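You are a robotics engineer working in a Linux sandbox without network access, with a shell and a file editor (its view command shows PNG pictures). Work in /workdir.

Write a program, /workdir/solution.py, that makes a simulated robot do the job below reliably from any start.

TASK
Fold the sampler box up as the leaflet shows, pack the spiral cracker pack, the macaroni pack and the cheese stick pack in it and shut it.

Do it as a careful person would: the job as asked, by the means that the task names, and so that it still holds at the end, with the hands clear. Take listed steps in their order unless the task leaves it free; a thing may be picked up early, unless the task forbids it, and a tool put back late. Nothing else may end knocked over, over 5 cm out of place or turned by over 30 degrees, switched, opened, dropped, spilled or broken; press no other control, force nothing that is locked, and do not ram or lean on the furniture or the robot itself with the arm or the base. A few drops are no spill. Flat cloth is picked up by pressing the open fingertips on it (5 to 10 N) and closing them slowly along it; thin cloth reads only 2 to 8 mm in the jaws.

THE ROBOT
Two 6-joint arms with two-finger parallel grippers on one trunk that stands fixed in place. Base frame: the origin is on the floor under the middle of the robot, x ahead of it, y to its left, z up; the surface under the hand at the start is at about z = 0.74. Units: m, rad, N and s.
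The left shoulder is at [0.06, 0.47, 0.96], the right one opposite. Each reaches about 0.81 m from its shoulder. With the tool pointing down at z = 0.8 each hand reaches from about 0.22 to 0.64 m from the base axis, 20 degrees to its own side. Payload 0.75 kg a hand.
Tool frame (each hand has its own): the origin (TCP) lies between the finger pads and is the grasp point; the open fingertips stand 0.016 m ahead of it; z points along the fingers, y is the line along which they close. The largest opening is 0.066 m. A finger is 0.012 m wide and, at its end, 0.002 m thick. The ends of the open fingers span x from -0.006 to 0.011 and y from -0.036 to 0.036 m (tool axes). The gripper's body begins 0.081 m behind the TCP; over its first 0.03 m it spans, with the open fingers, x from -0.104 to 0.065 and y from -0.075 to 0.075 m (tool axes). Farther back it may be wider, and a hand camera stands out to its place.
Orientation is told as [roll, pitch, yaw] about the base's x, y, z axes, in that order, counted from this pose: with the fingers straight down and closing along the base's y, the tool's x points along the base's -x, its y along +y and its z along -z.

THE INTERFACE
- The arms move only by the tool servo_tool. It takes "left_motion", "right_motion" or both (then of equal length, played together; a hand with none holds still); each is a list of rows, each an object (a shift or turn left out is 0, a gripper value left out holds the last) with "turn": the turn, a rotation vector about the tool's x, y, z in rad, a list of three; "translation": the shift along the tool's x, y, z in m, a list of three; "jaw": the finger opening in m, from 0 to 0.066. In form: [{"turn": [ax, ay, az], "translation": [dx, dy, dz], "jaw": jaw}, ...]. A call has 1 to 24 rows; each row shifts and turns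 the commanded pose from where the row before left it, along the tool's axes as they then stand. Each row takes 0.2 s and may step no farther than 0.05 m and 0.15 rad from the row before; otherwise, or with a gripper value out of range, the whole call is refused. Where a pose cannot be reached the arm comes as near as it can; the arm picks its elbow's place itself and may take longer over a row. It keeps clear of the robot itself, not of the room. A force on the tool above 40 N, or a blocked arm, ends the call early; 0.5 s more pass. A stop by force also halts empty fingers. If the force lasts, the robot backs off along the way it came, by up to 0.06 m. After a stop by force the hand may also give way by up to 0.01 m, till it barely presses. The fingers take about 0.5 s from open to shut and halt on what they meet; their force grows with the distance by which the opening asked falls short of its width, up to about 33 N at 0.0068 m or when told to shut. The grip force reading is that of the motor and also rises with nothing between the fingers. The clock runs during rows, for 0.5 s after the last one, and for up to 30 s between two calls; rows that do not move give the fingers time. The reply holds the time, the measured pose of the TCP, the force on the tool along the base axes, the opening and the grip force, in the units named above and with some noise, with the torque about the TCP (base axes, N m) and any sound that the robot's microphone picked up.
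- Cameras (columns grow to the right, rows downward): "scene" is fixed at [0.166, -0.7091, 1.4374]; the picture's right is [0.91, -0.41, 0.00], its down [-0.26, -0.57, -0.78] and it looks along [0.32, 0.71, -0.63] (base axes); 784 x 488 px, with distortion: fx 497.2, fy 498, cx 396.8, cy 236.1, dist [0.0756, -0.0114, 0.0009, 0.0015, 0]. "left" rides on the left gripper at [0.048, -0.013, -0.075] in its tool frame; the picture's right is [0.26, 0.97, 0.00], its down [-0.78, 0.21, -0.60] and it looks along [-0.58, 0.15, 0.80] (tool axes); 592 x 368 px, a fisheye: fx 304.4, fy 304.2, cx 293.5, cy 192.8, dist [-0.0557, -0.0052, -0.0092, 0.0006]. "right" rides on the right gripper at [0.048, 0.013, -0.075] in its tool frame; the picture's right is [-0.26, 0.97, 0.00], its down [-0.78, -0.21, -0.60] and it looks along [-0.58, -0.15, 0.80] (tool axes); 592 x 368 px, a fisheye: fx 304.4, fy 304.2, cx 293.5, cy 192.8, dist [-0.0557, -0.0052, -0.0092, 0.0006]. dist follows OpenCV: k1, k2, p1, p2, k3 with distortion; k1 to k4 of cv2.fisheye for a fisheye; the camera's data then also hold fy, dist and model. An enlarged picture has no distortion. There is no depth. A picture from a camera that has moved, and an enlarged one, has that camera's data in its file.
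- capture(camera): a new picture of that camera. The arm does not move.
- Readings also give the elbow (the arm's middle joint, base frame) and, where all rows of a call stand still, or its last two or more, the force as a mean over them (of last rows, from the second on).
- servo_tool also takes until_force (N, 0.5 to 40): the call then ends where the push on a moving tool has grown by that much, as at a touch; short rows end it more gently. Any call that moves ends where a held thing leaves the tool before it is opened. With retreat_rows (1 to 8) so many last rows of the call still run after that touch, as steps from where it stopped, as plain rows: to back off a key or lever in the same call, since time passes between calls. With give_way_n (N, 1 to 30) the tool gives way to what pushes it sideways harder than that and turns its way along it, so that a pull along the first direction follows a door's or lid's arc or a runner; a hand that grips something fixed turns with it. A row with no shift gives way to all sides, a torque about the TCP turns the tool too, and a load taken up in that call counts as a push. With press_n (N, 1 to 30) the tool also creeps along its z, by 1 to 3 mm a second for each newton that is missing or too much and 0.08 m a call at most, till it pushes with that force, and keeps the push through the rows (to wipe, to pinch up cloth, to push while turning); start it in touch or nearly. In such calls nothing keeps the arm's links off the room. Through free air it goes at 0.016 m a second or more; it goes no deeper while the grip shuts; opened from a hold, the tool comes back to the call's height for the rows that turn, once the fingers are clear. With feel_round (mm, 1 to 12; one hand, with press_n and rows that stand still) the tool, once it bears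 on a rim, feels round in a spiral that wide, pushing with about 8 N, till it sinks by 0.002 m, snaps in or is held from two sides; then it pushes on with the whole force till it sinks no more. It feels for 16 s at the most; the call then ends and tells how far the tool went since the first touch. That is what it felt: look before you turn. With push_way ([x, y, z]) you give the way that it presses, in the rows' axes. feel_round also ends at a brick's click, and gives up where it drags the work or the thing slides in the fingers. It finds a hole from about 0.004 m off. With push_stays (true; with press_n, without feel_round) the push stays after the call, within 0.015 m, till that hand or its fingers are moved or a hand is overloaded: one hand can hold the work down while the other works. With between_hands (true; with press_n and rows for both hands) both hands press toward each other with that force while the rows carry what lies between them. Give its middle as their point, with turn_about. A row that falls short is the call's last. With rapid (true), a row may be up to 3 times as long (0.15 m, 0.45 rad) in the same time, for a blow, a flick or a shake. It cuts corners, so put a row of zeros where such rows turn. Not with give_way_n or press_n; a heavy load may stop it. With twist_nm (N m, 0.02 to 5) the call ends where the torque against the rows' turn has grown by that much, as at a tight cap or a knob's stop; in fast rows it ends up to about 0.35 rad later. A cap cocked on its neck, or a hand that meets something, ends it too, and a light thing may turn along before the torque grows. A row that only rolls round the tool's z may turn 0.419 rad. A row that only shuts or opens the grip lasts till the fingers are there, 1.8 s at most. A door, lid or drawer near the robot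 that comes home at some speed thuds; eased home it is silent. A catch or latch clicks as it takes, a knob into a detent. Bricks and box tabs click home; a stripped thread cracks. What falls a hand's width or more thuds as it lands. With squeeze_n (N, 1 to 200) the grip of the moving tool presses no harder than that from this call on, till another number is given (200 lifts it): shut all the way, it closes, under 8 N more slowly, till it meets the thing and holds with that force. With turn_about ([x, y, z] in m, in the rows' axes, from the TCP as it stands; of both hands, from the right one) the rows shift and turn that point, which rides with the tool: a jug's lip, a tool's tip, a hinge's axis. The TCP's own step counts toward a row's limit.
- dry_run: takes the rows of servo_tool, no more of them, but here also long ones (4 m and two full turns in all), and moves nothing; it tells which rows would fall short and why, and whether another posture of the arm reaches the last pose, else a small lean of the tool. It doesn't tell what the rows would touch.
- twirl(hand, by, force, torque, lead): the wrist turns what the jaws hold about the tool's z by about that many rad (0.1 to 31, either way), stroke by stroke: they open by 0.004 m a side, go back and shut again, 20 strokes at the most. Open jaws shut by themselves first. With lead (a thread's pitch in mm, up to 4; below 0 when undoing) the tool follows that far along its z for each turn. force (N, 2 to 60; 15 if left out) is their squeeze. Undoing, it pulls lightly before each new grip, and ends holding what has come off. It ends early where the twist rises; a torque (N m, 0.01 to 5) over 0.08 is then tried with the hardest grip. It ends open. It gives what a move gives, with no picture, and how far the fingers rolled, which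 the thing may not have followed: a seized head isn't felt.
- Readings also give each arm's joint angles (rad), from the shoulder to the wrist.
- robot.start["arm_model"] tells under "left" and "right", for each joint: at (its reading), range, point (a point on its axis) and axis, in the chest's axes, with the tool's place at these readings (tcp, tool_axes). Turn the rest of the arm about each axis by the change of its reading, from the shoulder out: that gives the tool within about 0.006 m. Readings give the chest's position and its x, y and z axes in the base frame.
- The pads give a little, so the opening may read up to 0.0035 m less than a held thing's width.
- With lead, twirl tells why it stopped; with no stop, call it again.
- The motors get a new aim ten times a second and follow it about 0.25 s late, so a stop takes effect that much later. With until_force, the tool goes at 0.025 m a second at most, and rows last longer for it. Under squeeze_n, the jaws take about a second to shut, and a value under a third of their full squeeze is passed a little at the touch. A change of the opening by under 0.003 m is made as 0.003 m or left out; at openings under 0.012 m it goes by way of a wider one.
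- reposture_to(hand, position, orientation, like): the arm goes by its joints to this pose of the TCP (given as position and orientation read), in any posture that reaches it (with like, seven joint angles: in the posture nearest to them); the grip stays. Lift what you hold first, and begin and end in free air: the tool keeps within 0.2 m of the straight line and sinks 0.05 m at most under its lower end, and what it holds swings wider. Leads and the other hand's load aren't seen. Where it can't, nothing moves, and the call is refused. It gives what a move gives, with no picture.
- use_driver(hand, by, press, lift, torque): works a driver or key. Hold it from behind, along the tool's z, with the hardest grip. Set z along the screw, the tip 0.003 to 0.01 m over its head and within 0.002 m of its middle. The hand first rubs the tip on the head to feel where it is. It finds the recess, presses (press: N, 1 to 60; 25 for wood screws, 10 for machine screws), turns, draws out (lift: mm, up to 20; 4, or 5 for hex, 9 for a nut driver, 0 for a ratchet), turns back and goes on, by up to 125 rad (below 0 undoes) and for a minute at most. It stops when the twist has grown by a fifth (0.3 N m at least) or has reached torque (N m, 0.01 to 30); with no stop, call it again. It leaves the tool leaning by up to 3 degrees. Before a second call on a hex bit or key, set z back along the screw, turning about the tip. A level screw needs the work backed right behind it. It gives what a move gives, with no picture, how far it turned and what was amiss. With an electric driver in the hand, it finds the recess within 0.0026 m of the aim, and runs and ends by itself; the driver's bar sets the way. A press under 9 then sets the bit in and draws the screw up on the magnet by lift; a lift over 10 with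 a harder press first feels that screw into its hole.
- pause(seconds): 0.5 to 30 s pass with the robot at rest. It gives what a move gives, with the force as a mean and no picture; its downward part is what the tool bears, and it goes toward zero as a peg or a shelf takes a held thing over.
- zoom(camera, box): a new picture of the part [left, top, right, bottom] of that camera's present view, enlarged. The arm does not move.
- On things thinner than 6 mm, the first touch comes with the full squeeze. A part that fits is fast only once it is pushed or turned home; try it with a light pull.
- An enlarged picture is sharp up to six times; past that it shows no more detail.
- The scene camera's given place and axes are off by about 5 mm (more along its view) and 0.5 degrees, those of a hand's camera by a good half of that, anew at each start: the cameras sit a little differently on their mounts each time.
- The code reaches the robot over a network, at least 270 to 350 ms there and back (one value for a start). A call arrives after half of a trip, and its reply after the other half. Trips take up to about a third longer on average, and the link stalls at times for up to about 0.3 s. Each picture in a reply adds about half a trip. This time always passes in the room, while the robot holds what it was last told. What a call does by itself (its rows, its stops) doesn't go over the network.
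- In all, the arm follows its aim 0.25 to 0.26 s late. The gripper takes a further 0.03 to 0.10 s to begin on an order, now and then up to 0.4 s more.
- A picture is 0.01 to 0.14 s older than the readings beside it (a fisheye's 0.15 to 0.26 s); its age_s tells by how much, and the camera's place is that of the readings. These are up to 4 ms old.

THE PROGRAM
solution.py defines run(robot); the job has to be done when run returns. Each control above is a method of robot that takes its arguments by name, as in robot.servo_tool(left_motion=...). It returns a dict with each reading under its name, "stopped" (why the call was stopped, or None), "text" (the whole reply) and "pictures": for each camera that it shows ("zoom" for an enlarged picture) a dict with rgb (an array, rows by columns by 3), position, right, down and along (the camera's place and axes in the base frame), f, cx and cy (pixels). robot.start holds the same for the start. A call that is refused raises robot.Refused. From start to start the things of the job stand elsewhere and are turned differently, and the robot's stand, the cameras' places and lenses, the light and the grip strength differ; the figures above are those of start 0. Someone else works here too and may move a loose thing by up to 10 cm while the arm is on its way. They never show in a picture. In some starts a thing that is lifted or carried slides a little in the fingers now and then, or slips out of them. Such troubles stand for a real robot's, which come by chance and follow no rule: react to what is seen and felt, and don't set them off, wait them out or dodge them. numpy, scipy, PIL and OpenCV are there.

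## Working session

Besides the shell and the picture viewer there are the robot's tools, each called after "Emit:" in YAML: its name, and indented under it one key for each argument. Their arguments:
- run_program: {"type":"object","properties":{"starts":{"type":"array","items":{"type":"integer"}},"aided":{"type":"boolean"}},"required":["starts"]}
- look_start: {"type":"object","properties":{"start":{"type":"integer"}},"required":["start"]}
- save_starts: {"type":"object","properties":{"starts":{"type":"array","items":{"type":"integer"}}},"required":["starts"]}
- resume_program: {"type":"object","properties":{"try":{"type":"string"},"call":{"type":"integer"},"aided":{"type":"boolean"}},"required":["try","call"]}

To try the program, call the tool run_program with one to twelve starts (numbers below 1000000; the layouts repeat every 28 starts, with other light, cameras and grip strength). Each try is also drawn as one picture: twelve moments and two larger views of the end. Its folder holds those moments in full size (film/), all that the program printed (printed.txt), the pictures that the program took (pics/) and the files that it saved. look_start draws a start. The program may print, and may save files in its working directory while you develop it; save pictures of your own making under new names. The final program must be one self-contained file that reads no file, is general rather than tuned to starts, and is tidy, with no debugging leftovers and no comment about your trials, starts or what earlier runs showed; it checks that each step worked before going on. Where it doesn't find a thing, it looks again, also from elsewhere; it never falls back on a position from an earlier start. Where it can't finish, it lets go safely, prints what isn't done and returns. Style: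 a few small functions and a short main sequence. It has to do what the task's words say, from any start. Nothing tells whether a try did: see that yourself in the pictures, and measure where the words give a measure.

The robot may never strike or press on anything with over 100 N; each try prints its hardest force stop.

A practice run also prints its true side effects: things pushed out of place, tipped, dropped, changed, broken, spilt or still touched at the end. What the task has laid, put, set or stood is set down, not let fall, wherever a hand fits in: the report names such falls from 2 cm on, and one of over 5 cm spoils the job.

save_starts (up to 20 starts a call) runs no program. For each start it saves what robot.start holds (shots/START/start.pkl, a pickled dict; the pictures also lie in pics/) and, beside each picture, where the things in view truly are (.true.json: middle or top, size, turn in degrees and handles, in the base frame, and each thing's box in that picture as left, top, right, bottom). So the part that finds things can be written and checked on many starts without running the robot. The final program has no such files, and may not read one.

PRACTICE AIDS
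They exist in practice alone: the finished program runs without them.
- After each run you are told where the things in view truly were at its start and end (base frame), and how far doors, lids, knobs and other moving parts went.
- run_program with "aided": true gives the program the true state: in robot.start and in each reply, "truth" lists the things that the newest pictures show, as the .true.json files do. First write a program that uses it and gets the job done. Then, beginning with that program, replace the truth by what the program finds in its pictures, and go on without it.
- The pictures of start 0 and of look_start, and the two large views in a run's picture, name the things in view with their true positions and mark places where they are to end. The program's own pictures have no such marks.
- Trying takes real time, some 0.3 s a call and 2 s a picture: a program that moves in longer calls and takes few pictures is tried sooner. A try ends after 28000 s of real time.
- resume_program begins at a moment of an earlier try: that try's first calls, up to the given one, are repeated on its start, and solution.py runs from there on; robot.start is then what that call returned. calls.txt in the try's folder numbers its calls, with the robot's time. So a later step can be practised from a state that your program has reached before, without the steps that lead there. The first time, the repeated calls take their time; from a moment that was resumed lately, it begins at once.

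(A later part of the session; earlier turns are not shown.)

Emit:
run_program:
  starts: [13,14,15,16,17,18,19,21,22,23,26,37]
  aided: true

```text
start 13: the program ran to its end; ended at 1298 s after 590 calls; force stops 0; side effects: none; picture: runs/075_start13/film.png
truly, at the start (base frame, m): sampler box middle [0.411, 0.001, 0.741], turned -179.0 degrees; spiral cracker pack middle [0.624, 0.186, 0.754], turned 34.0 degrees; sampler box inside top [0.411, -0.001, 0.743], turned -179.0 degrees; macaroni pack middle [0.476, 0.299, 0.754], turned 73.0 degrees; cheese stick pack middle [0.37, -0.385, 0.754], turned -119.0 degrees; sampler box right back ear middle [0.301, -0.107, 0.741], turned to 0.0 degrees (shut 90.0, open 0.0); sampler box back wall middle [0.413, -0.106, 0.741], turned to -0.0 degrees (shut 90.0, open 0.0); sampler box right side middle [0.299, -0.001, 0.741], turned to 0.0 degrees (shut 90.0, open 0.0); sampler box right lid wing middle [0.312, -0.213, 0.741], turned to 0.0 degrees (shut 90.0, open 0.0); sampler box lid middle [0.414, -0.208, 0.741], turned to 0.0 degrees (shut 90.0, open 0.0); sampler box right front ear middle [0.298, 0.107, 0.741], turned to -0.0 degrees (shut 90.0, open 0.0); sampler box inner wall middle [0.409, 0.166, 0.741], turned to -0.0 degrees (shut 90.0, open 0.0); sampler box wall top middle [0.409, 0.137, 0.741], turned to -0.0 degrees (shut 90.0, open 0.0); sampler box front wall middle [0.41, 0.108, 0.741], turned to -0.0 degrees (shut 90.0, open 0.0); sampler box left back ear middle [0.525, -0.104, 0.741], turned to 0.0 degrees (shut 90.0, open 0.0); sampler box leaflet middle [0.641, -0.124, 0.89], turned -90.0 degrees
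truly, at the end (base frame, m): sampler box inside top [0.415, 0.027, 0.743], turned 180.0 degrees; sampler box wall top middle [0.416, 0.108, 0.792], turned to 92.1 degrees (shut 90.0, open 0.0); sampler box front wall middle [0.416, 0.111, 0.767], turned to 89.5 degrees (shut 90.0, open 0.0); sampler box inner wall middle [0.416, 0.104, 0.767], turned to 87.1 degrees (shut 90.0, open 0.0); sampler box lid flap middle [0.416, 0.099, 0.772], turned to 87.3 degrees (shut 90.0, open 0.0)
truly, parts that move: sampler box right back ear turns from 90 (shut) to 0 (open) degrees: 0 at the start, -76.2 to 158.7 on the way, 89.5 at the end; sampler box back wall turns from 90 (shut) to 0 (open) degrees: -0 at the start, -5.2 to 90.6 on the way, 87.5 at the end; sampler box right side turns from 90 (shut) to 0 (open) degrees: 0 at the start, 0 to 160.2 on the way, 91.4 at the end; sampler box right lid wing turns from 90 (shut) to 0 (open) degrees: 0 at the start, 0 to 172 on the way, 96.4 at the end; sampler box lid turns from 90 (shut) to 0 (open) degrees: 0 at the start, -1.8 to 92.4 on the way, 92.4 at the end; sampler box right front ear turns from 90 (shut) to 0 (open) degrees: -0 at the start, -76.2 to 156.2 on the way, 89.6 at the end; sampler box inner wall turns from 90 (shut) to 0 (open) degrees: -0 at the start, -0 to 133 on the way, 87.1 at the end; sampler box wall top turns from 90 (shut) to 0 (open) degrees: -0 at the start, -0.4 to 95 on the way, 92.1 at the end
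done

start 14: the program ran to its end; ended at 1343 s after 601 calls; force stops 0; side effects: none; picture: runs/075_start14/film.png
truly, at the start (base frame, m): sampler box middle [0.433, 0.015, 0.741], turned 179.0 degrees; spiral cracker pack middle [0.594, 0.229, 0.754], turned -2.0 degrees; sampler box inside top [0.433, 0.014, 0.743], turned 179.0 degrees; macaroni pack middle [0.429, 0.326, 0.754], turned -68.0 degrees; cheese stick pack middle [0.544, -0.369, 0.754], turned -123.0 degrees; sampler box back wall middle [0.43, -0.092, 0.741], turned to -0.0 degrees (shut 90.0, open 0.0); sampler box lid middle [0.428, -0.194, 0.741], turned to 0.0 degrees (shut 90.0, open 0.0); sampler box right back ear middle [0.318, -0.088, 0.741], turned to 0.0 degrees (shut 90.0, open 0.0); sampler box right lid wing middle [0.326, -0.194, 0.741], turned to 0.0 degrees (shut 90.0, open 0.0); sampler box left lid wing middle [0.529, -0.2, 0.741], turned to 0.0 degrees (shut 90.0, open 0.0); sampler box left back ear middle [0.542, -0.094, 0.741], turned to 0.0 degrees (shut 90.0, open 0.0); sampler box lid flap middle [0.425, -0.291, 0.741], turned to 0.0 degrees (shut 90.0, open 0.0); sampler box right side middle [0.321, 0.018, 0.741], turned to -0.0 degrees (shut 90.0, open 0.0); sampler box leaflet middle [0.685, -0.109, 0.89], turned -94.0 degrees; sampler box left side middle [0.545, 0.013, 0.741], turned to 0.0 degrees (shut 90.0, open 0.0); sampler box right front ear middle [0.324, 0.126, 0.741], turned to -0.0 degrees (shut 90.0, open 0.0)
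truly, at the end (base frame, m): sampler box inside top [0.41, 0.028, 0.743], turned -179.0 degrees; sampler box wall top middle [0.408, 0.108, 0.792], turned to 92.3 degrees (shut 90.0, open 0.0); sampler box front wall middle [0.408, 0.111, 0.767], turned to 89.5 degrees (shut 90.0, open 0.0); sampler box inner wall middle [0.408, 0.104, 0.767], turned to 86.9 degrees (shut 90.0, open 0.0); sampler box lid flap middle [0.408, 0.1, 0.77], turned to 86.6 degrees (shut 90.0, open 0.0)
truly, parts that move: sampler box back wall turns from 90 (shut) to 0 (open) degrees: -0 at the start, -6.9 to 90.6 on the way, 87.6 at the end; sampler box lid turns from 90 (shut) to 0 (open) degrees: 0 at the start, -1.3 to 93.1 on the way, 93.1 at the end; sampler box right back ear turns from 90 (shut) to 0 (open) degrees: 0 at the start, -76.3 to 156.2 on the way, 89.5 at the end; sampler box right lid wing turns from 90 (shut) to 0 (open) degrees: 0 at the start, 0 to 172 on the way, 96.9 at the end; sampler box left lid wing turns from 90 (shut) to 0 (open) degrees: 0 at the start, 0 to 172 on the way, 97 at the end; sampler box left back ear turns from 90 (shut) to 0 (open) degrees: 0 at the start, -78.7 to 156.8 on the way, 92.8 at the end; sampler box lid flap turns from 90 (shut) to 0 (open) degrees: 0 at the start, 0 to 117.1 on the way, 86.6 at the end; sampler box right side turns from 90 (shut) to 0 (open) degrees: -0 at the start, -0 to 160.3 on the way, 91.5 at the end
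done

start 15: the program ran to its end; ended at 1346 s after 599 calls; force stops 0; side effects: none; picture: runs/075_start15/film.png
truly, at the start (base frame, m): sampler box middle [0.47, 0.005, 0.741], turned 163.0 degrees; spiral cracker pack middle [0.634, 0.306, 0.754], turned 145.0 degrees; sampler box inside top [0.469, 0.004, 0.743], turned 163.0 degrees; macaroni pack middle [0.409, 0.263, 0.754], turned -73.0 degrees; cheese stick pack middle [0.499, -0.454, 0.754], turned -21.0 degrees; sampler box lid middle [0.41, -0.195, 0.741], turned to 0.0 degrees (shut 90.0, open 0.0); sampler box right lid wing middle [0.311, -0.169, 0.741], turned to 0.0 degrees (shut 90.0, open 0.0); sampler box back wall middle [0.439, -0.097, 0.741], turned to -0.0 degrees (shut 90.0, open 0.0); sampler box right back ear middle [0.332, -0.065, 0.741], turned to 0.0 degrees (shut 90.0, open 0.0); sampler box lid flap middle [0.382, -0.289, 0.741], turned to 0.0 degrees (shut 90.0, open 0.0); sampler box left lid wing middle [0.506, -0.227, 0.741], turned to 0.0 degrees (shut 90.0, open 0.0); sampler box right front ear middle [0.393, 0.14, 0.741], turned to -0.0 degrees (shut 90.0, open 0.0); sampler box left back ear middle [0.546, -0.129, 0.741], turned to 0.0 degrees (shut 90.0, open 0.0); sampler box right side middle [0.362, 0.037, 0.741], turned to 0.0 degrees (shut 90.0, open 0.0); sampler box front wall middle [0.5, 0.108, 0.741], turned to -0.0 degrees (shut 90.0, open 0.0); sampler box wall top middle [0.509, 0.136, 0.741], turned to -0.0 degrees (shut 90.0, open 0.0)
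truly, at the end (base frame, m): sampler box inside top [0.411, 0.031, 0.743], turned 179.0 degrees; sampler box wall top middle [0.412, 0.112, 0.792], turned to 92.3 degrees (shut 90.0, open 0.0); sampler box front wall middle [0.412, 0.115, 0.767], turned to 89.5 degrees (shut 90.0, open 0.0); sampler box inner wall middle [0.412, 0.108, 0.767], turned to 86.9 degrees (shut 90.0, open 0.0); sampler box lid flap middle [0.412, 0.103, 0.77], turned to 86.8 degrees (shut 90.0, open 0.0)
truly, parts that move: sampler box lid turns from 90 (shut) to 0 (open) degrees: 0 at the start, -1.3 to 92.9 on the way, 92.9 at the end; sampler box right lid wing turns from 90 (shut) to 0 (open) degrees: 0 at the start, 0 to 172 on the way, 96.8 at the end; sampler box back wall turns from 90 (shut) to 0 (open) degrees: -0 at the start, -5.8 to 90.6 on the way, 87.6 at the end; sampler box right back ear turns from 90 (shut) to 0 (open) degrees: 0 at the start, -74.1 to 158.9 on the way, 90 at the end; sampler box lid flap turns from 90 (shut) to 0 (open) degrees: 0 at the start, 0 to 101.3 on the way, 86.8 at the end; sampler box left lid wing turns from 90 (shut) to 0 (open) degrees: 0 at the start, 0 to 172 on the way, 96.9 at the end; sampler box right front ear turns from 90 (shut) to 0 (open) degrees: -0 at the start, -74.1 to 159.5 on the way, 89.6 at the end; sampler box left back ear turns from 90 (shut) to 0 (open) degrees: 0 at the start, -78.5 to 158.6 on the way, 93.7 at the end
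done

start 16: the program ran to its end; ended at 1401 s after 649 calls; force stops 1, the hardest at 40 N; side effects: none; picture: runs/075_start16/film.png
truly, at the start (base frame, m): sampler box middle [0.346, -0.025, 0.741], turned 180.0 degrees; spiral cracker pack middle [0.519, 0.247, 0.754], turned 56.0 degrees; sampler box inside top [0.346, -0.027, 0.743], turned 180.0 degrees; macaroni pack middle [0.366, 0.296, 0.754], turned 24.0 degrees; cheese stick pack middle [0.547, -0.395, 0.754], turned -146.0 degrees; sampler box inner wall middle [0.348, 0.14, 0.741], turned to -0.0 degrees (shut 90.0, open 0.0); sampler box wall top middle [0.347, 0.111, 0.741], turned to -0.0 degrees (shut 90.0, open 0.0); sampler box front wall middle [0.347, 0.082, 0.741], turned to -0.0 degrees (shut 90.0, open 0.0); sampler box left front ear middle [0.459, 0.082, 0.741], turned to -0.0 degrees (shut 90.0, open 0.0); sampler box back wall middle [0.346, -0.132, 0.741], turned to -0.0 degrees (shut 90.0, open 0.0); sampler box right front ear middle [0.235, 0.083, 0.741], turned to -0.0 degrees (shut 90.0, open 0.0); sampler box right back ear middle [0.234, -0.131, 0.741], turned to 0.0 degrees (shut 90.0, open 0.0); sampler box lid middle [0.345, -0.234, 0.741], turned to 0.0 degrees (shut 90.0, open 0.0); sampler box leaflet middle [0.588, -0.098, 0.89], turned -92.0 degrees; sampler box right lid wing middle [0.243, -0.237, 0.741], turned to 0.0 degrees (shut 90.0, open 0.0); sampler box left back ear middle [0.457, -0.133, 0.741], turned to 0.0 degrees (shut 90.0, open 0.0)
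truly, at the end (base frame, m): sampler box inside top [0.41, 0.014, 0.743], turned -180.0 degrees; sampler box wall top middle [0.409, 0.094, 0.792], turned to 90.7 degrees (shut 90.0, open 0.0); sampler box front wall middle [0.409, 0.098, 0.767], turned to 89.5 degrees (shut 90.0, open 0.0); sampler box inner wall middle [0.409, 0.091, 0.767], turned to 88.7 degrees (shut 90.0, open 0.0); sampler box lid flap middle [0.409, 0.086, 0.767], turned to 85.6 degrees (shut 90.0, open 0.0)
truly, parts that move: sampler box inner wall turns from 90 (shut) to 0 (open) degrees: -0 at the start, -0 to 130.9 on the way, 88.7 at the end; sampler box wall top turns from 90 (shut) to 0 (open) degrees: -0 at the start, -0.7 to 95 on the way, 90.7 at the end; sampler box front wall turns from 90 (shut) to 0 (open) degrees: -0 at the start, -3.6 to 90.7 on the way, 89.5 at the end; sampler box left front ear turns from 90 (shut) to 0 (open) degrees: -0 at the start, -78.7 to 158.2 on the way, 89.6 at the end; sampler box back wall turns from 90 (shut) to 0 (open) degrees: -0 at the start, -3.3 to 90.6 on the way, 87.6 at the end; sampler box right front ear turns from 90 (shut) to 0 (open) degrees: -0 at the start, -76.7 to 156.8 on the way, 89.6 at the end; sampler box right back ear turns from 90 (shut) to 0 (open) degrees: 0 at the start, -76.7 to 156.9 on the way, 89.5 at the end; sampler box lid turns from 90 (shut) to 0 (open) degrees: 0 at the start, -1.3 to 93.9 on the way, 93.9 at the end
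done

start 17: the program ran to its end; ended at 1228 s after 565 calls; force stops 0; side effects: none; picture: runs/075_start17/film.png
truly, at the start (base frame, m): sampler box middle [0.46, 0.099, 0.741], turned 167.0 degrees; spiral cracker pack middle [0.603, 0.347, 0.754], turned 152.0 degrees; sampler box inside top [0.46, 0.097, 0.743], turned 167.0 degrees; macaroni pack middle [0.375, 0.441, 0.754], turned 17.0 degrees; cheese stick pack middle [0.397, -0.297, 0.754], turned 68.0 degrees; sampler box right front ear middle [0.375, 0.228, 0.741], turned to -0.0 degrees (shut 90.0, open 0.0); sampler box inner wall middle [0.497, 0.259, 0.741], turned to -0.0 degrees (shut 90.0, open 0.0); sampler box wall top middle [0.491, 0.232, 0.741], turned to -0.0 degrees (shut 90.0, open 0.0); sampler box front wall middle [0.484, 0.203, 0.741], turned to -0.0 degrees (shut 90.0, open 0.0); sampler box right side middle [0.351, 0.124, 0.741], turned to 0.0 degrees (shut 90.0, open 0.0); sampler box right lid wing middle [0.314, -0.086, 0.741], turned to 0.0 degrees (shut 90.0, open 0.0); sampler box right back ear middle [0.328, 0.019, 0.741], turned to 0.0 degrees (shut 90.0, open 0.0); sampler box left front ear middle [0.593, 0.179, 0.741], turned to -0.0 degrees (shut 90.0, open 0.0); sampler box lid middle [0.414, -0.105, 0.741], turned to -0.0 degrees (shut 90.0, open 0.0); sampler box back wall middle [0.437, -0.006, 0.741], turned to -0.0 degrees (shut 90.0, open 0.0); sampler box lid flap middle [0.393, -0.2, 0.741], turned to 0.0 degrees (shut 90.0, open 0.0)
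truly, at the end (base frame, m): sampler box inside top [0.41, 0.036, 0.743], turned -180.0 degrees; sampler box wall top middle [0.41, 0.116, 0.792], turned to 92.8 degrees (shut 90.0, open 0.0); sampler box front wall middle [0.41, 0.12, 0.767], turned to 89.5 degrees (shut 90.0, open 0.0); sampler box lid flap middle [0.41, 0.108, 0.773], turned to 87.7 degrees (shut 90.0, open 0.0); sampler box inner wall middle [0.41, 0.113, 0.767], turned to 86.4 degrees (shut 90.0, open 0.0)
truly, parts that move: sampler box right front ear turns from 90 (shut) to 0 (open) degrees: -0 at the start, -76.3 to 159 on the way, 89.6 at the end; sampler box inner wall turns from 90 (shut) to 0 (open) degrees: -0 at the start, -0 to 133.5 on the way, 86.4 at the end; sampler box wall top turns from 90 (shut) to 0 (open) degrees: -0 at the start, -0.3 to 95 on the way, 92.8 at the end; sampler box front wall turns from 90 (shut) to 0 (open) degrees: -0 at the start, -7.9 to 90.6 on the way, 89.5 at the end; sampler box right side turns from 90 (shut) to 0 (open) degrees: 0 at the start, 0 to 160.2 on the way, 91.4 at the end; sampler box right lid wing turns from 90 (shut) to 0 (open) degrees: 0 at the start, 0 to 172 on the way, 96.6 at the end; sampler box right back ear turns from 90 (shut) to 0 (open) degrees: 0 at the start, -76.2 to 157.4 on the way, 90.2 at the end; sampler box left front ear turns from 90 (shut) to 0 (open) degrees: -0 at the start, -78.8 to 158 on the way, 89.6 at the end
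done

start 18: the program ran to its end; ended at 1335 s after 588 calls; force stops 0; side effects: none; picture: runs/075_start18/film.png
truly, at the start (base frame, m): sampler box middle [0.472, 0.084, 0.741], turned 156.0 degrees; spiral cracker pack middle [0.58, 0.353, 0.754], turned 163.0 degrees; sampler box inside top [0.472, 0.082, 0.743], turned 156.0 degrees; macaroni pack middle [0.474, 0.429, 0.754], turned 101.0 degrees; cheese stick pack middle [0.56, -0.4, 0.754], turned 91.0 degrees; sampler box right lid wing middle [0.294, -0.07, 0.741], turned to 0.0 degrees (shut 90.0, open 0.0); sampler box lid middle [0.388, -0.108, 0.741], turned to 0.0 degrees (shut 90.0, open 0.0); sampler box inner wall middle [0.538, 0.234, 0.741], turned to -0.0 degrees (shut 90.0, open 0.0); sampler box right front ear middle [0.413, 0.227, 0.741], turned to -0.0 degrees (shut 90.0, open 0.0); sampler box lid flap middle [0.349, -0.197, 0.741], turned to 0.0 degrees (shut 90.0, open 0.0); sampler box back wall middle [0.429, -0.015, 0.741], turned to -0.0 degrees (shut 90.0, open 0.0); sampler box right back ear middle [0.327, 0.031, 0.741], turned to 0.0 degrees (shut 90.0, open 0.0); sampler box wall top middle [0.527, 0.208, 0.741], turned to -0.0 degrees (shut 90.0, open 0.0); sampler box front wall middle [0.515, 0.182, 0.741], turned to -0.0 degrees (shut 90.0, open 0.0); sampler box left lid wing middle [0.48, -0.152, 0.741], turned to 0.0 degrees (shut 90.0, open 0.0); sampler box left back ear middle [0.532, -0.059, 0.741], turned to 0.0 degrees (shut 90.0, open 0.0)
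truly, at the end (base frame, m): sampler box middle [0.404, 0.021, 0.741], turned 179.0 degrees; sampler box inside top [0.404, 0.019, 0.743], turned 179.0 degrees; sampler box wall top middle [0.405, 0.1, 0.792], turned to 91.9 degrees (shut 90.0, open 0.0); sampler box front wall middle [0.405, 0.103, 0.767], turned to 89.5 degrees (shut 90.0, open 0.0); sampler box inner wall middle [0.405, 0.096, 0.767], turned to 87.3 degrees (shut 90.0, open 0.0); sampler box lid flap middle [0.405, 0.091, 0.771], turned to 86.9 degrees (shut 90.0, open 0.0); sampler box back wall middle [0.403, -0.062, 0.767], turned to 87.6 degrees (shut 90.0, open 0.0)
truly, parts that move: sampler box right lid wing turns from 90 (shut) to 0 (open) degrees: 0 at the start, 0 to 172 on the way, 96.7 at the end; sampler box lid turns from 90 (shut) to 0 (open) degrees: 0 at the start, -1.5 to 92.7 on the way, 92.7 at the end; sampler box inner wall turns from 90 (shut) to 0 (open) degrees: -0 at the start, -0 to 132.2 on the way, 87.3 at the end; sampler box right front ear turns from 90 (shut) to 0 (open) degrees: -0 at the start, -76.6 to 155.7 on the way, 89.6 at the end; sampler box lid flap turns from 90 (shut) to 0 (open) degrees: 0 at the start, 0 to 101.2 on the way, 86.9 at the end; sampler box back wall turns from 90 (shut) to 0 (open) degrees: -0 at the start, -4.8 to 90.6 on the way, 87.6 at the end; sampler box right back ear turns from 90 (shut) to 0 (open) degrees: 0 at the start, -76.6 to 156.1 on the way, 89.5 at the end; sampler box wall top turns from 90 (shut) to 0 (open) degrees: -0 at the start, -0.4 to 95 on the way, 91.9 at the end
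done

start 19: the program ran to its end; ended at 1276 s after 567 calls; force stops 0; side effects: none; picture: runs/075_start19/film.png
truly, at the start (base frame, m): sampler box middle [0.447, 0.062, 0.741], turned 170.0 degrees; spiral cracker pack middle [0.648, 0.252, 0.754], turned 125.0 degrees; sampler box inside top [0.446, 0.06, 0.743], turned 170.0 degrees; macaroni pack middle [0.477, 0.414, 0.754], turned 103.0 degrees; cheese stick pack middle [0.435, -0.39, 0.754], turned 75.0 degrees; sampler box right lid wing middle [0.308, -0.129, 0.741], turned to 0.0 degrees (shut 90.0, open 0.0); sampler box right back ear middle [0.317, -0.023, 0.741], turned to 0.0 degrees (shut 90.0, open 0.0); sampler box lid middle [0.409, -0.144, 0.741], turned to 0.0 degrees (shut 90.0, open 0.0); sampler box back wall middle [0.427, -0.044, 0.741], turned to -0.0 degrees (shut 90.0, open 0.0); sampler box lid flap middle [0.392, -0.24, 0.741], turned to 0.0 degrees (shut 90.0, open 0.0); sampler box right side middle [0.336, 0.082, 0.741], turned to 0.0 degrees (shut 90.0, open 0.0); sampler box left lid wing middle [0.509, -0.165, 0.741], turned to 0.0 degrees (shut 90.0, open 0.0); sampler box left back ear middle [0.538, -0.063, 0.741], turned to 0.0 degrees (shut 90.0, open 0.0); sampler box right front ear middle [0.356, 0.188, 0.741], turned to -0.0 degrees (shut 90.0, open 0.0); sampler box wall top middle [0.471, 0.196, 0.741], turned to -0.0 degrees (shut 90.0, open 0.0); sampler box inner wall middle [0.476, 0.224, 0.741], turned to -0.0 degrees (shut 90.0, open 0.0)
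truly, at the end (base frame, m): sampler box inside top [0.416, 0.036, 0.743], turned 179.0 degrees; sampler box wall top middle [0.418, 0.116, 0.792], turned to 91.8 degrees (shut 90.0, open 0.0); sampler box front wall middle [0.418, 0.12, 0.767], turned to 89.5 degrees (shut 90.0, open 0.0); sampler box lid flap middle [0.418, 0.108, 0.774], turned to 88.0 degrees (shut 90.0, open 0.0); sampler box inner wall middle [0.418, 0.113, 0.767], turned to 87.4 degrees (shut 90.0, open 0.0)
truly, parts that move: sampler box right lid wing turns from 90 (shut) to 0 (open) degrees: 0 at the start, 0 to 172 on the way, 96.9 at the end; sampler box right back ear turns from 90 (shut) to 0 (open) degrees: 0 at the start, -77 to 158.1 on the way, 91.2 at the end; sampler box lid turns from 90 (shut) to 0 (open) degrees: 0 at the start, -1.3 to 91.6 on the way, 91.6 at the end; sampler box back wall turns from 90 (shut) to 0 (open) degrees: -0 at the start, -6.1 to 90.6 on the way, 87.6 at the end; sampler box lid flap turns from 90 (shut) to 0 (open) degrees: 0 at the start, 0 to 107.6 on the way, 88 at the end; sampler box right side turns from 90 (shut) to 0 (open) degrees: 0 at the start, 0 to 160.5 on the way, 91.4 at the end; sampler box left lid wing turns from 90 (shut) to 0 (open) degrees: 0 at the start, 0 to 172 on the way, 97.1 at the end; sampler box left back ear turns from 90 (shut) to 0 (open) degrees: 0 at the start, -78 to 157.6 on the way, 93.2 at the end
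done

start 21: the program ran to its end; ended at 592 s after 238 calls; force stops 0; side effects: none; picture: runs/075_start21/film.png
truly, at the start (base frame, m): sampler box middle [0.389, -0.079, 0.741], turned 171.0 degrees; spiral cracker pack middle [0.451, 0.159, 0.754], turned 73.0 degrees; sampler box inside top [0.389, -0.08, 0.743], turned 171.0 degrees; macaroni pack middle [0.332, 0.266, 0.754], turned -89.0 degrees; cheese stick pack middle [0.469, -0.445, 0.754], turned -67.0 degrees; sampler box right front ear middle [0.297, 0.046, 0.741], turned to -0.0 degrees (shut 90.0, open 0.0); sampler box inner wall middle [0.416, 0.084, 0.741], turned to -0.0 degrees (shut 90.0, open 0.0); sampler box wall top middle [0.412, 0.056, 0.741], turned to -0.0 degrees (shut 90.0, open 0.0); sampler box front wall middle [0.407, 0.027, 0.741], turned to -0.0 degrees (shut 90.0, open 0.0); sampler box lid middle [0.355, -0.285, 0.741], turned to 0.0 degrees (shut 90.0, open 0.0); sampler box back wall middle [0.372, -0.185, 0.741], turned to -0.0 degrees (shut 90.0, open 0.0); sampler box right side middle [0.279, -0.06, 0.741], turned to 0.0 degrees (shut 90.0, open 0.0); sampler box right lid wing middle [0.254, -0.272, 0.741], turned to 0.0 degrees (shut 90.0, open 0.0); sampler box right back ear middle [0.261, -0.166, 0.741], turned to 0.0 degrees (shut 90.0, open 0.0); sampler box left lid wing middle [0.455, -0.305, 0.741], turned to 0.0 degrees (shut 90.0, open 0.0); sampler box left front ear middle [0.518, 0.009, 0.741], turned to -0.0 degrees (shut 90.0, open 0.0)
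truly, at the end (base frame, m): sampler box middle [0.389, -0.079, 0.741], turned 171.0 degrees; spiral cracker pack middle [0.451, 0.159, 0.754], turned 73.0 degrees; sampler box inside top [0.389, -0.08, 0.743], turned 171.0 degrees; macaroni pack middle [0.332, 0.266, 0.754], turned -89.0 degrees; cheese stick pack middle [0.469, -0.445, 0.754], turned -67.0 degrees; sampler box lid flap middle [0.339, -0.381, 0.741], turned to 0.0 degrees (shut 90.0, open 0.0); sampler box right lid wing middle [0.254, -0.272, 0.741], turned to 0.0 degrees (shut 90.0, open 0.0); sampler box lid middle [0.355, -0.285, 0.741], turned to 0.0 degrees (shut 90.0, open 0.0); sampler box right back ear middle [0.261, -0.166, 0.741], turned to 0.0 degrees (shut 90.0, open 0.0); sampler box left lid wing middle [0.455, -0.305, 0.741], turned to 0.0 degrees (shut 90.0, open 0.0); sampler box back wall middle [0.372, -0.185, 0.741], turned to -0.0 degrees (shut 90.0, open 0.0); sampler box left back ear middle [0.482, -0.202, 0.741], turned to 0.0 degrees (shut 90.0, open 0.0); sampler box right side middle [0.279, -0.06, 0.741], turned to 0.0 degrees (shut 90.0, open 0.0)
truly, parts that move: sampler box right front ear turns from 90 (shut) to 0 (open) degrees: -0 at the start, -0 to -0 on the way, -0 at the end; sampler box inner wall turns from 90 (shut) to 0 (open) degrees: -0 at the start, -0 to -0 on the way, -0 at the end; sampler box wall top turns from 90 (shut) to 0 (open) degrees: -0 at the start, -0 to -0 on the way, -0 at the end; sampler box front wall turns from 90 (shut) to 0 (open) degrees: -0 at the start, -0 to -0 on the way, -0 at the end; sampler box lid turns from 90 (shut) to 0 (open) degrees: 0 at the start, 0 to 0 on the way, 0 at the end; sampler box back wall turns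 from 90 (shut) to 0 (open) degrees: -0 at the start, -0 to -0 on the way, -0 at the end; sampler box right side turns from 90 (shut) to 0 (open) degrees: 0 at the start, 0 to 0 on the way, 0 at the end; sampler box right lid wing turns from 90 (shut) to 0 (open) degrees: 0 at the start, 0 to 0 on the way, 0 at the end
stopped an arm fell short of its pose

start 22: the program ran to its end; ended at 1338 s after 602 calls; force stops 1, the hardest at 40 N; side effects: none; picture: runs/075_start22/film.png
truly, at the start (base frame, m): sampler box middle [0.451, 0.152, 0.741], turned -165.0 degrees; spiral cracker pack middle [0.452, 0.466, 0.754], turned 180.0 degrees; sampler box inside top [0.451, 0.151, 0.743], turned -165.0 degrees; macaroni pack middle [0.588, 0.379, 0.754], turned -94.0 degrees; cheese stick pack middle [0.361, -0.301, 0.754], turned 180.0 degrees; sampler box right back ear middle [0.369, 0.021, 0.741], turned to 0.0 degrees (shut 90.0, open 0.0); sampler box right lid wing middle [0.406, -0.079, 0.741], turned to 0.0 degrees (shut 90.0, open 0.0); sampler box back wall middle [0.478, 0.049, 0.741], turned to -0.0 degrees (shut 90.0, open 0.0); sampler box lid middle [0.503, -0.05, 0.741], turned to 0.0 degrees (shut 90.0, open 0.0); sampler box right side middle [0.342, 0.124, 0.741], turned to 0.0 degrees (shut 90.0, open 0.0); sampler box inner wall middle [0.409, 0.312, 0.741], turned to -0.0 degrees (shut 90.0, open 0.0); sampler box wall top middle [0.416, 0.284, 0.741], turned to -0.0 degrees (shut 90.0, open 0.0); sampler box left front ear middle [0.532, 0.285, 0.741], turned to -0.0 degrees (shut 90.0, open 0.0); sampler box front wall middle [0.423, 0.256, 0.741], turned to -0.0 degrees (shut 90.0, open 0.0); sampler box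 lid flap middle [0.528, -0.144, 0.741], turned to 0.0 degrees (shut 90.0, open 0.0); sampler box left lid wing middle [0.603, -0.028, 0.741], turned to 0.0 degrees (shut 90.0, open 0.0)
truly, at the end (base frame, m): sampler box inside top [0.409, 0.025, 0.743], turned -180.0 degrees; sampler box wall top middle [0.409, 0.105, 0.792], turned to 92.5 degrees (shut 90.0, open 0.0); sampler box front wall middle [0.409, 0.108, 0.767], turned to 89.5 degrees (shut 90.0, open 0.0); sampler box inner wall middle [0.409, 0.101, 0.767], turned to 86.7 degrees (shut 90.0, open 0.0); sampler box lid flap middle [0.409, 0.097, 0.767], turned to 85.8 degrees (shut 90.0, open 0.0)
truly, parts that move: sampler box right back ear turns from 90 (shut) to 0 (open) degrees: 0 at the start, -73.8 to 156.9 on the way, 89.5 at the end; sampler box right lid wing turns from 90 (shut) to 0 (open) degrees: 0 at the start, 0 to 172 on the way, 96.7 at the end; sampler box back wall turns from 90 (shut) to 0 (open) degrees: -0 at the start, -6.9 to 90.6 on the way, 87.7 at the end; sampler box lid turns from 90 (shut) to 0 (open) degrees: 0 at the start, -1.3 to 94 on the way, 94 at the end; sampler box right side turns from 90 (shut) to 0 (open) degrees: 0 at the start, 0 to 159.5 on the way, 91.5 at the end; sampler box inner wall turns from 90 (shut) to 0 (open) degrees: -0 at the start, -0 to 134.9 on the way, 86.7 at the end; sampler box wall top turns from 90 (shut) to 0 (open) degrees: -0 at the start, -0.3 to 94.5 on the way, 92.5 at the end; sampler box left front ear turns from 90 (shut) to 0 (open) degrees: -0 at the start, -78.8 to 158 on the way, 89.6 at the end
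done

start 23: the program ran to its end; ended at 1540 s after 716 calls; force stops 1, the hardest at 40 N; side effects: none; picture: runs/075_start23/film.png
truly, at the start (base frame, m): sampler box middle [0.407, 0.101, 0.741], turned 174.0 degrees; spiral cracker pack middle [0.598, 0.328, 0.754], turned -178.0 degrees; sampler box inside top [0.407, 0.099, 0.743], turned 174.0 degrees; macaroni pack middle [0.379, 0.48, 0.754], turned 169.0 degrees; cheese stick pack middle [0.344, -0.346, 0.754], turned 160.0 degrees; sampler box back wall middle [0.396, -0.006, 0.741], turned to -0.0 degrees (shut 90.0, open 0.0); sampler box right back ear middle [0.284, 0.007, 0.741], turned to 0.0 degrees (shut 90.0, open 0.0); sampler box lid middle [0.385, -0.107, 0.741], turned to 0.0 degrees (shut 90.0, open 0.0); sampler box right lid wing middle [0.283, -0.099, 0.741], turned to 0.0 degrees (shut 90.0, open 0.0); sampler box right side middle [0.296, 0.113, 0.741], turned to 0.0 degrees (shut 90.0, open 0.0); sampler box left back ear middle [0.507, -0.017, 0.741], turned to 0.0 degrees (shut 90.0, open 0.0); sampler box left lid wing middle [0.485, -0.121, 0.741], turned to 0.0 degrees (shut 90.0, open 0.0); sampler box lid flap middle [0.374, -0.204, 0.741], turned to 0.0 degrees (shut 90.0, open 0.0); sampler box leaflet middle [0.64, 0.011, 0.89], turned -89.0 degrees; sampler box inner wall middle [0.425, 0.265, 0.741], turned to -0.0 degrees (shut 90.0, open 0.0); sampler box left side middle [0.519, 0.089, 0.741], turned to 0.0 degrees (shut 90.0, open 0.0)
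truly, at the end (base frame, m): sampler box inside top [0.411, 0.029, 0.743], turned -177.0 degrees; sampler box wall top middle [0.407, 0.109, 0.792], turned to 92.1 degrees (shut 90.0, open 0.0); sampler box front wall middle [0.407, 0.113, 0.767], turned to 89.5 degrees (shut 90.0, open 0.0); sampler box inner wall middle [0.407, 0.105, 0.767], turned to 87.1 degrees (shut 90.0, open 0.0); sampler box lid flap middle [0.407, 0.101, 0.771], turned to 87.1 degrees (shut 90.0, open 0.0)
truly, parts that move: sampler box back wall turns from 90 (shut) to 0 (open) degrees: -0 at the start, -5.3 to 90.6 on the way, 87.6 at the end; sampler box right back ear turns from 90 (shut) to 0 (open) degrees: 0 at the start, -76.4 to 157.7 on the way, 90.3 at the end; sampler box lid turns from 90 (shut) to 0 (open) degrees: 0 at the start, -1.4 to 92.5 on the way, 92.5 at the end; sampler box right lid wing turns from 90 (shut) to 0 (open) degrees: 0 at the start, 0 to 172 on the way, 96.5 at the end; sampler box right side turns from 90 (shut) to 0 (open) degrees: 0 at the start, 0 to 160.3 on the way, 91.4 at the end; sampler box left back ear turns from 90 (shut) to 0 (open) degrees: 0 at the start, -78.2 to 159 on the way, 93.9 at the end; sampler box left lid wing turns from 90 (shut) to 0 (open) degrees: 0 at the start, 0 to 172 on the way, 97.1 at the end; sampler box lid flap turns from 90 (shut) to 0 (open) degrees: 0 at the start, 0 to 110.6 on the way, 87.1 at the end
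done

start 26: the program ran to its end; ended at 1243 s after 560 calls; force stops 0; side effects: none; picture: runs/075_start26/film.png
truly, at the start (base frame, m): sampler box middle [0.395, 0.062, 0.741], turned -175.0 degrees; spiral cracker pack middle [0.607, 0.319, 0.754], turned -70.0 degrees; sampler box inside top [0.395, 0.06, 0.743], turned -175.0 degrees; macaroni pack middle [0.514, 0.374, 0.754], turned 180.0 degrees; cheese stick pack middle [0.405, -0.398, 0.754], turned -97.0 degrees; sampler box right lid wing middle [0.314, -0.159, 0.741], turned to 0.0 degrees (shut 90.0, open 0.0); sampler box right back ear middle [0.294, -0.055, 0.741], turned to 0.0 degrees (shut 90.0, open 0.0); sampler box lid middle [0.414, -0.147, 0.741], turned to 0.0 degrees (shut 90.0, open 0.0); sampler box back wall middle [0.405, -0.045, 0.741], turned to -0.0 degrees (shut 90.0, open 0.0); sampler box wall top middle [0.383, 0.197, 0.741], turned to -0.0 degrees (shut 90.0, open 0.0); sampler box inner wall middle [0.38, 0.226, 0.741], turned to -0.0 degrees (shut 90.0, open 0.0); sampler box front wall middle [0.385, 0.169, 0.741], turned to -0.0 degrees (shut 90.0, open 0.0); sampler box lid flap middle [0.423, -0.244, 0.741], turned to 0.0 degrees (shut 90.0, open 0.0); sampler box right side middle [0.284, 0.052, 0.741], turned to 0.0 degrees (shut 90.0, open 0.0); sampler box right front ear middle [0.274, 0.159, 0.741], turned to -0.0 degrees (shut 90.0, open 0.0); sampler box left lid wing middle [0.516, -0.14, 0.741], turned to 0.0 degrees (shut 90.0, open 0.0)
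truly, at the end (base frame, m): sampler box inside top [0.41, 0.035, 0.743], turned 180.0 degrees; sampler box wall top middle [0.41, 0.115, 0.792], turned to 91.4 degrees (shut 90.0, open 0.0); sampler box front wall middle [0.41, 0.118, 0.767], turned to 89.5 degrees (shut 90.0, open 0.0); sampler box inner wall middle [0.41, 0.111, 0.767], turned to 87.8 degrees (shut 90.0, open 0.0); sampler box lid flap middle [0.41, 0.107, 0.77], turned to 86.7 degrees (shut 90.0, open 0.0)
truly, parts that move: sampler box right lid wing turns from 90 (shut) to 0 (open) degrees: 0 at the start, 0 to 172 on the way, 96.8 at the end; sampler box right back ear turns from 90 (shut) to 0 (open) degrees: 0 at the start, -76.7 to 157.6 on the way, 89.5 at the end; sampler box lid turns from 90 (shut) to 0 (open) degrees: 0 at the start, -1.6 to 92.9 on the way, 92.9 at the end; sampler box back wall turns from 90 (shut) to 0 (open) degrees: -0 at the start, -5.3 to 90.6 on the way, 87.6 at the end; sampler box wall top turns from 90 (shut) to 0 (open) degrees: -0 at the start, -0.7 to 94.8 on the way, 91.4 at the end; sampler box inner wall turns from 90 (shut) to 0 (open) degrees: -0 at the start, -0 to 134.9 on the way, 87.8 at the end; sampler box front wall turns from 90 (shut) to 0 (open) degrees: -0 at the start, -4.4 to 90.6 on the way, 89.5 at the end; sampler box lid flap turns from 90 (shut) to 0 (open) degrees: 0 at the start, 0 to 98.9 on the way, 86.7 at the end
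done

start 37: the program ran to its end; ended at 1241 s after 541 calls; force stops 0; side effects: none; picture: runs/075_start37/film.png
truly, at the start (base frame, m): sampler box middle [0.387, 0.097, 0.741], turned 165.0 degrees; spiral cracker pack middle [0.551, 0.375, 0.754], turned -70.0 degrees; sampler box inside top [0.387, 0.095, 0.743], turned 165.0 degrees; macaroni pack middle [0.376, 0.387, 0.754], turned -83.0 degrees; cheese stick pack middle [0.485, -0.405, 0.754], turned 74.0 degrees; sampler box back wall middle [0.359, -0.007, 0.741], turned to -0.0 degrees (shut 90.0, open 0.0); sampler box lid middle [0.333, -0.105, 0.741], turned to 0.0 degrees (shut 90.0, open 0.0); sampler box right back ear middle [0.251, 0.023, 0.741], turned to 0.0 degrees (shut 90.0, open 0.0); sampler box left back ear middle [0.468, -0.035, 0.741], turned to 0.0 degrees (shut 90.0, open 0.0); sampler box right front ear middle [0.307, 0.23, 0.741], turned to -0.0 degrees (shut 90.0, open 0.0); sampler box right lid wing middle [0.234, -0.082, 0.741], turned to 0.0 degrees (shut 90.0, open 0.0); sampler box left lid wing middle [0.43, -0.135, 0.741], turned to 0.0 degrees (shut 90.0, open 0.0); sampler box wall top middle [0.422, 0.228, 0.741], turned to -0.0 degrees (shut 90.0, open 0.0); sampler box front wall middle [0.415, 0.201, 0.741], turned to -0.0 degrees (shut 90.0, open 0.0); sampler box inner wall middle [0.429, 0.256, 0.741], turned to -0.0 degrees (shut 90.0, open 0.0); sampler box leaflet middle [0.634, 0.015, 0.89], turned -94.0 degrees
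truly, at the end (base frame, m): sampler box inside top [0.418, 0.034, 0.743], turned 179.0 degrees; sampler box wall top middle [0.42, 0.114, 0.792], turned to 92.5 degrees (shut 90.0, open 0.0); sampler box front wall middle [0.42, 0.117, 0.767], turned to 89.5 degrees (shut 90.0, open 0.0); sampler box inner wall middle [0.42, 0.11, 0.767], turned to 86.7 degrees (shut 90.0, open 0.0); sampler box lid flap middle [0.42, 0.106, 0.771], turned to 87.1 degrees (shut 90.0, open 0.0)
truly, parts that move: sampler box back wall turns from 90 (shut) to 0 (open) degrees: -0 at the start, -6.6 to 90.6 on the way, 87.6 at the end; sampler box lid turns from 90 (shut) to 0 (open) degrees: 0 at the start, -1.2 to 92.6 on the way, 92.6 at the end; sampler box right back ear turns from 90 (shut) to 0 (open) degrees: 0 at the start, -76.7 to 158 on the way, 90.1 at the end; sampler box left back ear turns from 90 (shut) to 0 (open) degrees: 0 at the start, -77.6 to 157.9 on the way, 93.5 at the end; sampler box right front ear turns from 90 (shut) to 0 (open) degrees: -0 at the start, -76.7 to 158.7 on the way, 89.6 at the end; sampler box right lid wing turns from 90 (shut) to 0 (open) degrees: 0 at the start, 0 to 172 on the way, 97.1 at the end; sampler box left lid wing turns from 90 (shut) to 0 (open) degrees: 0 at the start, 0 to 172 on the way, 97.2 at the end; sampler box wall top turns from 90 (shut) to 0 (open) degrees: -0 at the start, -0.6 to 95 on the way, 92.5 at the end
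done
```

```bash
cd /workdir; cat dev/l.sh; for d in runs/075_start*; do echo "== $d"; grep -v "^[0-9]* \(find\|fold\|raise\|roll\|put\|shut\)\|gauge" $d/log.txt | cut -c1-190 | head -24; done
```

```text
#!/bin/bash
# dev/l.sh run [n] [width]: events of a run's log, with the step they belong to
for d in /workdir/runs/$1; do echo "== $(basename $d)"; awk '/^[0-9]+ /{step=$1" "$2" "$4" "$5; next} /gauge/{next} {if(step!=last){print step; last=step} print}' $d/log.txt | sed -E 's/\| .*//;s/ +/ /g;s/\[ /[/g;s/ the / /g;s/time_s.*: (thud)/\1/;s/\(the readings.*measured one//;s/:[0-9]+</</g;s/<traced//;s/<<module>//' | cut -c1-${3:-135} | head -${2:-12}; done
== runs/075_start13
  fit 279 locate:899<press_tabs_home 0.4 m83 w0.00 err [-0.  4.  1.] 
  MOVED 436 spiral cracker pack pick_up:1234<put_in<traced [0.624 0.186 0.754] [0.627 0.233 0.754] -3 seen at 435
  MOVED 437 spiral cracker pack settle:395<pick_up<put_in [0.627 0.233 0.754] [0.63  0.274 0.754] 1 seen at 436
  TROUBLE 442 the fingers missed the spiral cracker pack close_on:1042<pick_up:1238<put_in:1338 | F=92 N=91 Ff=90 Nf=90 Fb=94 front=90 top=93 inner=86 back=2 flap=56
END @590 t=1298 real=1101 Ff=90 Nf=90 front=90 top=92 inner=87 flap=87 (411,30,-0.6)
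== runs/075_start14
END @601 t=1343 real=1059 Ff=90 Nf=90 Nb=90 front=90 top=92 inner=87 flap=87 (409,30,1.3)
== runs/075_start15
  pack 49 spiral find_pack:977 err [-13.2  25.6   0. ] 52.4 0.61
  pack 51 spiral find_pack:977 err [-22.8  23.3   0. ] 83.9 0.58
END @599 t=1346 real=1090 Nf=90 front=90 top=92 inner=87 flap=87 (414,34,-0.7)
== runs/075_start16
  MOVED 594 sampler box tuck_flap:1610<shut_lid<traced [0.413 0.034 0.741] [0.41  0.017 0.741] 360 seen at 593
  MOVED 594 spiral cracker pack tuck_flap:1610<shut_lid<traced [0.462 0.023 0.757] [0.46  0.007 0.757] -1 seen at 593
  MOVED 594 macaroni pack tuck_flap:1610<shut_lid<traced [0.363 0.024 0.757] [0.36  0.008 0.757] 0 seen at 593
  MOVED 594 cheese stick pack tuck_flap:1610<shut_lid<traced [0.413 0.029 0.757] [0.411 0.012 0.757] 0 seen at 593
  fit 602 inspect:884<shut_lid FAIL m50 w0.41 m107 w0.21 err [-3.  25.6 -0.2] back=89?/88 lid=92?/92 flap=88?/87
  fit 604 inspect:884<shut_lid FAIL m102 w0.32 m159 w0.17 err [-3.2 25.4 -0.2] back=89?/88 lid=92?/92 flap=88?/87
  fit 606 inspect:884<shut_lid 0.5 m44 w0.39 m135 w0.11 err [ 0.9 -2.5 -0.4] back=86/- lid=66/92 flap=85/87
  TROUBLE 606 the lid stands open by 28 degrees shut_lid:1629 | F=91 N=91 Ff=90 Nf=90 front=90 top=92 inner=88 lid=92 Fw=97 Nw=96 flap=87
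  fit 611 inspect:884<<module> FAIL m84 w0.52 m84 w0.52 err [ 1.1 -2.  -0.4] lid=66/92
  fit 613 inspect:884<<module> 0.7 m206 w0.07 m219 w0.07 err [-1.6  0.4  0.4] lid=66/92
  fit 615 locate:899<hold FAIL m29 w0.75 err [-2.1  0.3  0.4] lid=66/92
  fit 617 inspect:884<locate FAIL m82 w0.49 m82 w0.49 err [-1.6  0.4  0.4] lid=66/92
  fit 619 inspect:884<locate 0.7 m226 w0.06 m223 w0.06 err [-1.2  0.7  0.4] lid=66/92
END @649 t=1401 real=1138 Ff=90 Nf=90 Nb=90 front=90 top=91 inner=89 flap=86 (414,16,0.7)
== runs/075_start17
END @565 t=1228 real=1044 Ff=90 Nf=90 front=90 top=93 inner=86 flap=88 (415,36,-0.3)
== runs/075_start18
  pack 56 spiral find_pack:977 err [-13.5   4.2   0. ] 38.3 0.63
END @588 t=1335 real=1062 Nf=90 Nb=90 front=90 top=92 inner=87 back=88 flap=87 (402,22,-0.6)
== runs/075_start19
END @567 t=1275 real=1027 Ff=90 Nf=90 front=90 top=92 inner=87 flap=88 (415,38,-1.1)
== runs/075_start21
  TROUBLE 37 an arm fell short of its pose travel:384<survey:953 | 
  TROUBLE 77 an arm fell short of its pose travel:384<survey:953 | 
  TROUBLE 117 an arm fell short of its pose travel:384<survey:953 | 
  TROUBLE 157 an arm fell short of its pose travel:384<survey:953 | 
  TROUBLE 197 an arm fell short of its pose travel:384<survey:953 | 
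  TROUBLE 238 an arm fell short of its pose travel:384<survey:953 | 
STOPPED 238 an arm fell short of its pose
== runs/075_start22
END @602 t=1337 real=1105 Ff=90 front=90 top=92 inner=87 flap=86 (411,32,0.2)
== runs/075_start23
  pack 55 spiral find_pack:977 err [-31.    0.3   0. ] -84.3 0.60
  fit 296 locate:899<stand_up 0.6 m46 w0.00 err [ 3.7 -0.6  0. ] 
  TROUBLE 367 the tabs do not click home press_tabs_home:1451<roll_inner_wall:1485<lock_front:1500 | F=92 N=92 Ff=89 Nf=89 Fb=93 Nb=93 front=52 top=39 inner=77
  TROUBLE 400 stopped in row 2 (right hand): the force on the tool passed its limit at 40 N (the readings are from after the stop); the commanded pose is now the measured one press_tabs_home
  pack 596 macaro find_pack:977 err [39.1 -9.5  0. ] -84.3 0.57
END @716 t=1540 real=1224 Ff=90 Nf=90 front=90 top=92 inner=87 flap=87 (413,33,2.8)
== runs/075_start26
  fit 258 locate:899<roll_inner_wall FAIL m86 w0.12 err [ 0.1 -0.2 -0.3] 
  fit 260 inspect:884<locate 1.2 m91 w0.00 m91 w0.00 err [-0.2  4.4 -0.3] 
  TROUBLE 268 the fingers do not hold the double wall roll_inner_wall:1484<lock_front:1500 | F=90 Ff=89 Fb=94 Nb=93 front=52 top=14 inner=77
  fit 277 inspect:884<<module> 0.4 m139 w0.00 m138 w0.00 err [ 0.2 -0.7 -0.1] front=47/52 top=37/14 inner=57/77
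END @560 t=1243 real=1011 Ff=90 Nf=90 front=90 top=91 inner=88 flap=87 (414,38,-0.0)
== runs/075_start37
  fit 64 locate:899<hold FAIL m18 w0.00 err [-0.8  0.8  0. ] 
END @541 t=1240 real=1061 Ff=90 Nf=90 front=90 top=92 inner=87 flap=87 (414,36,-1.3)
```

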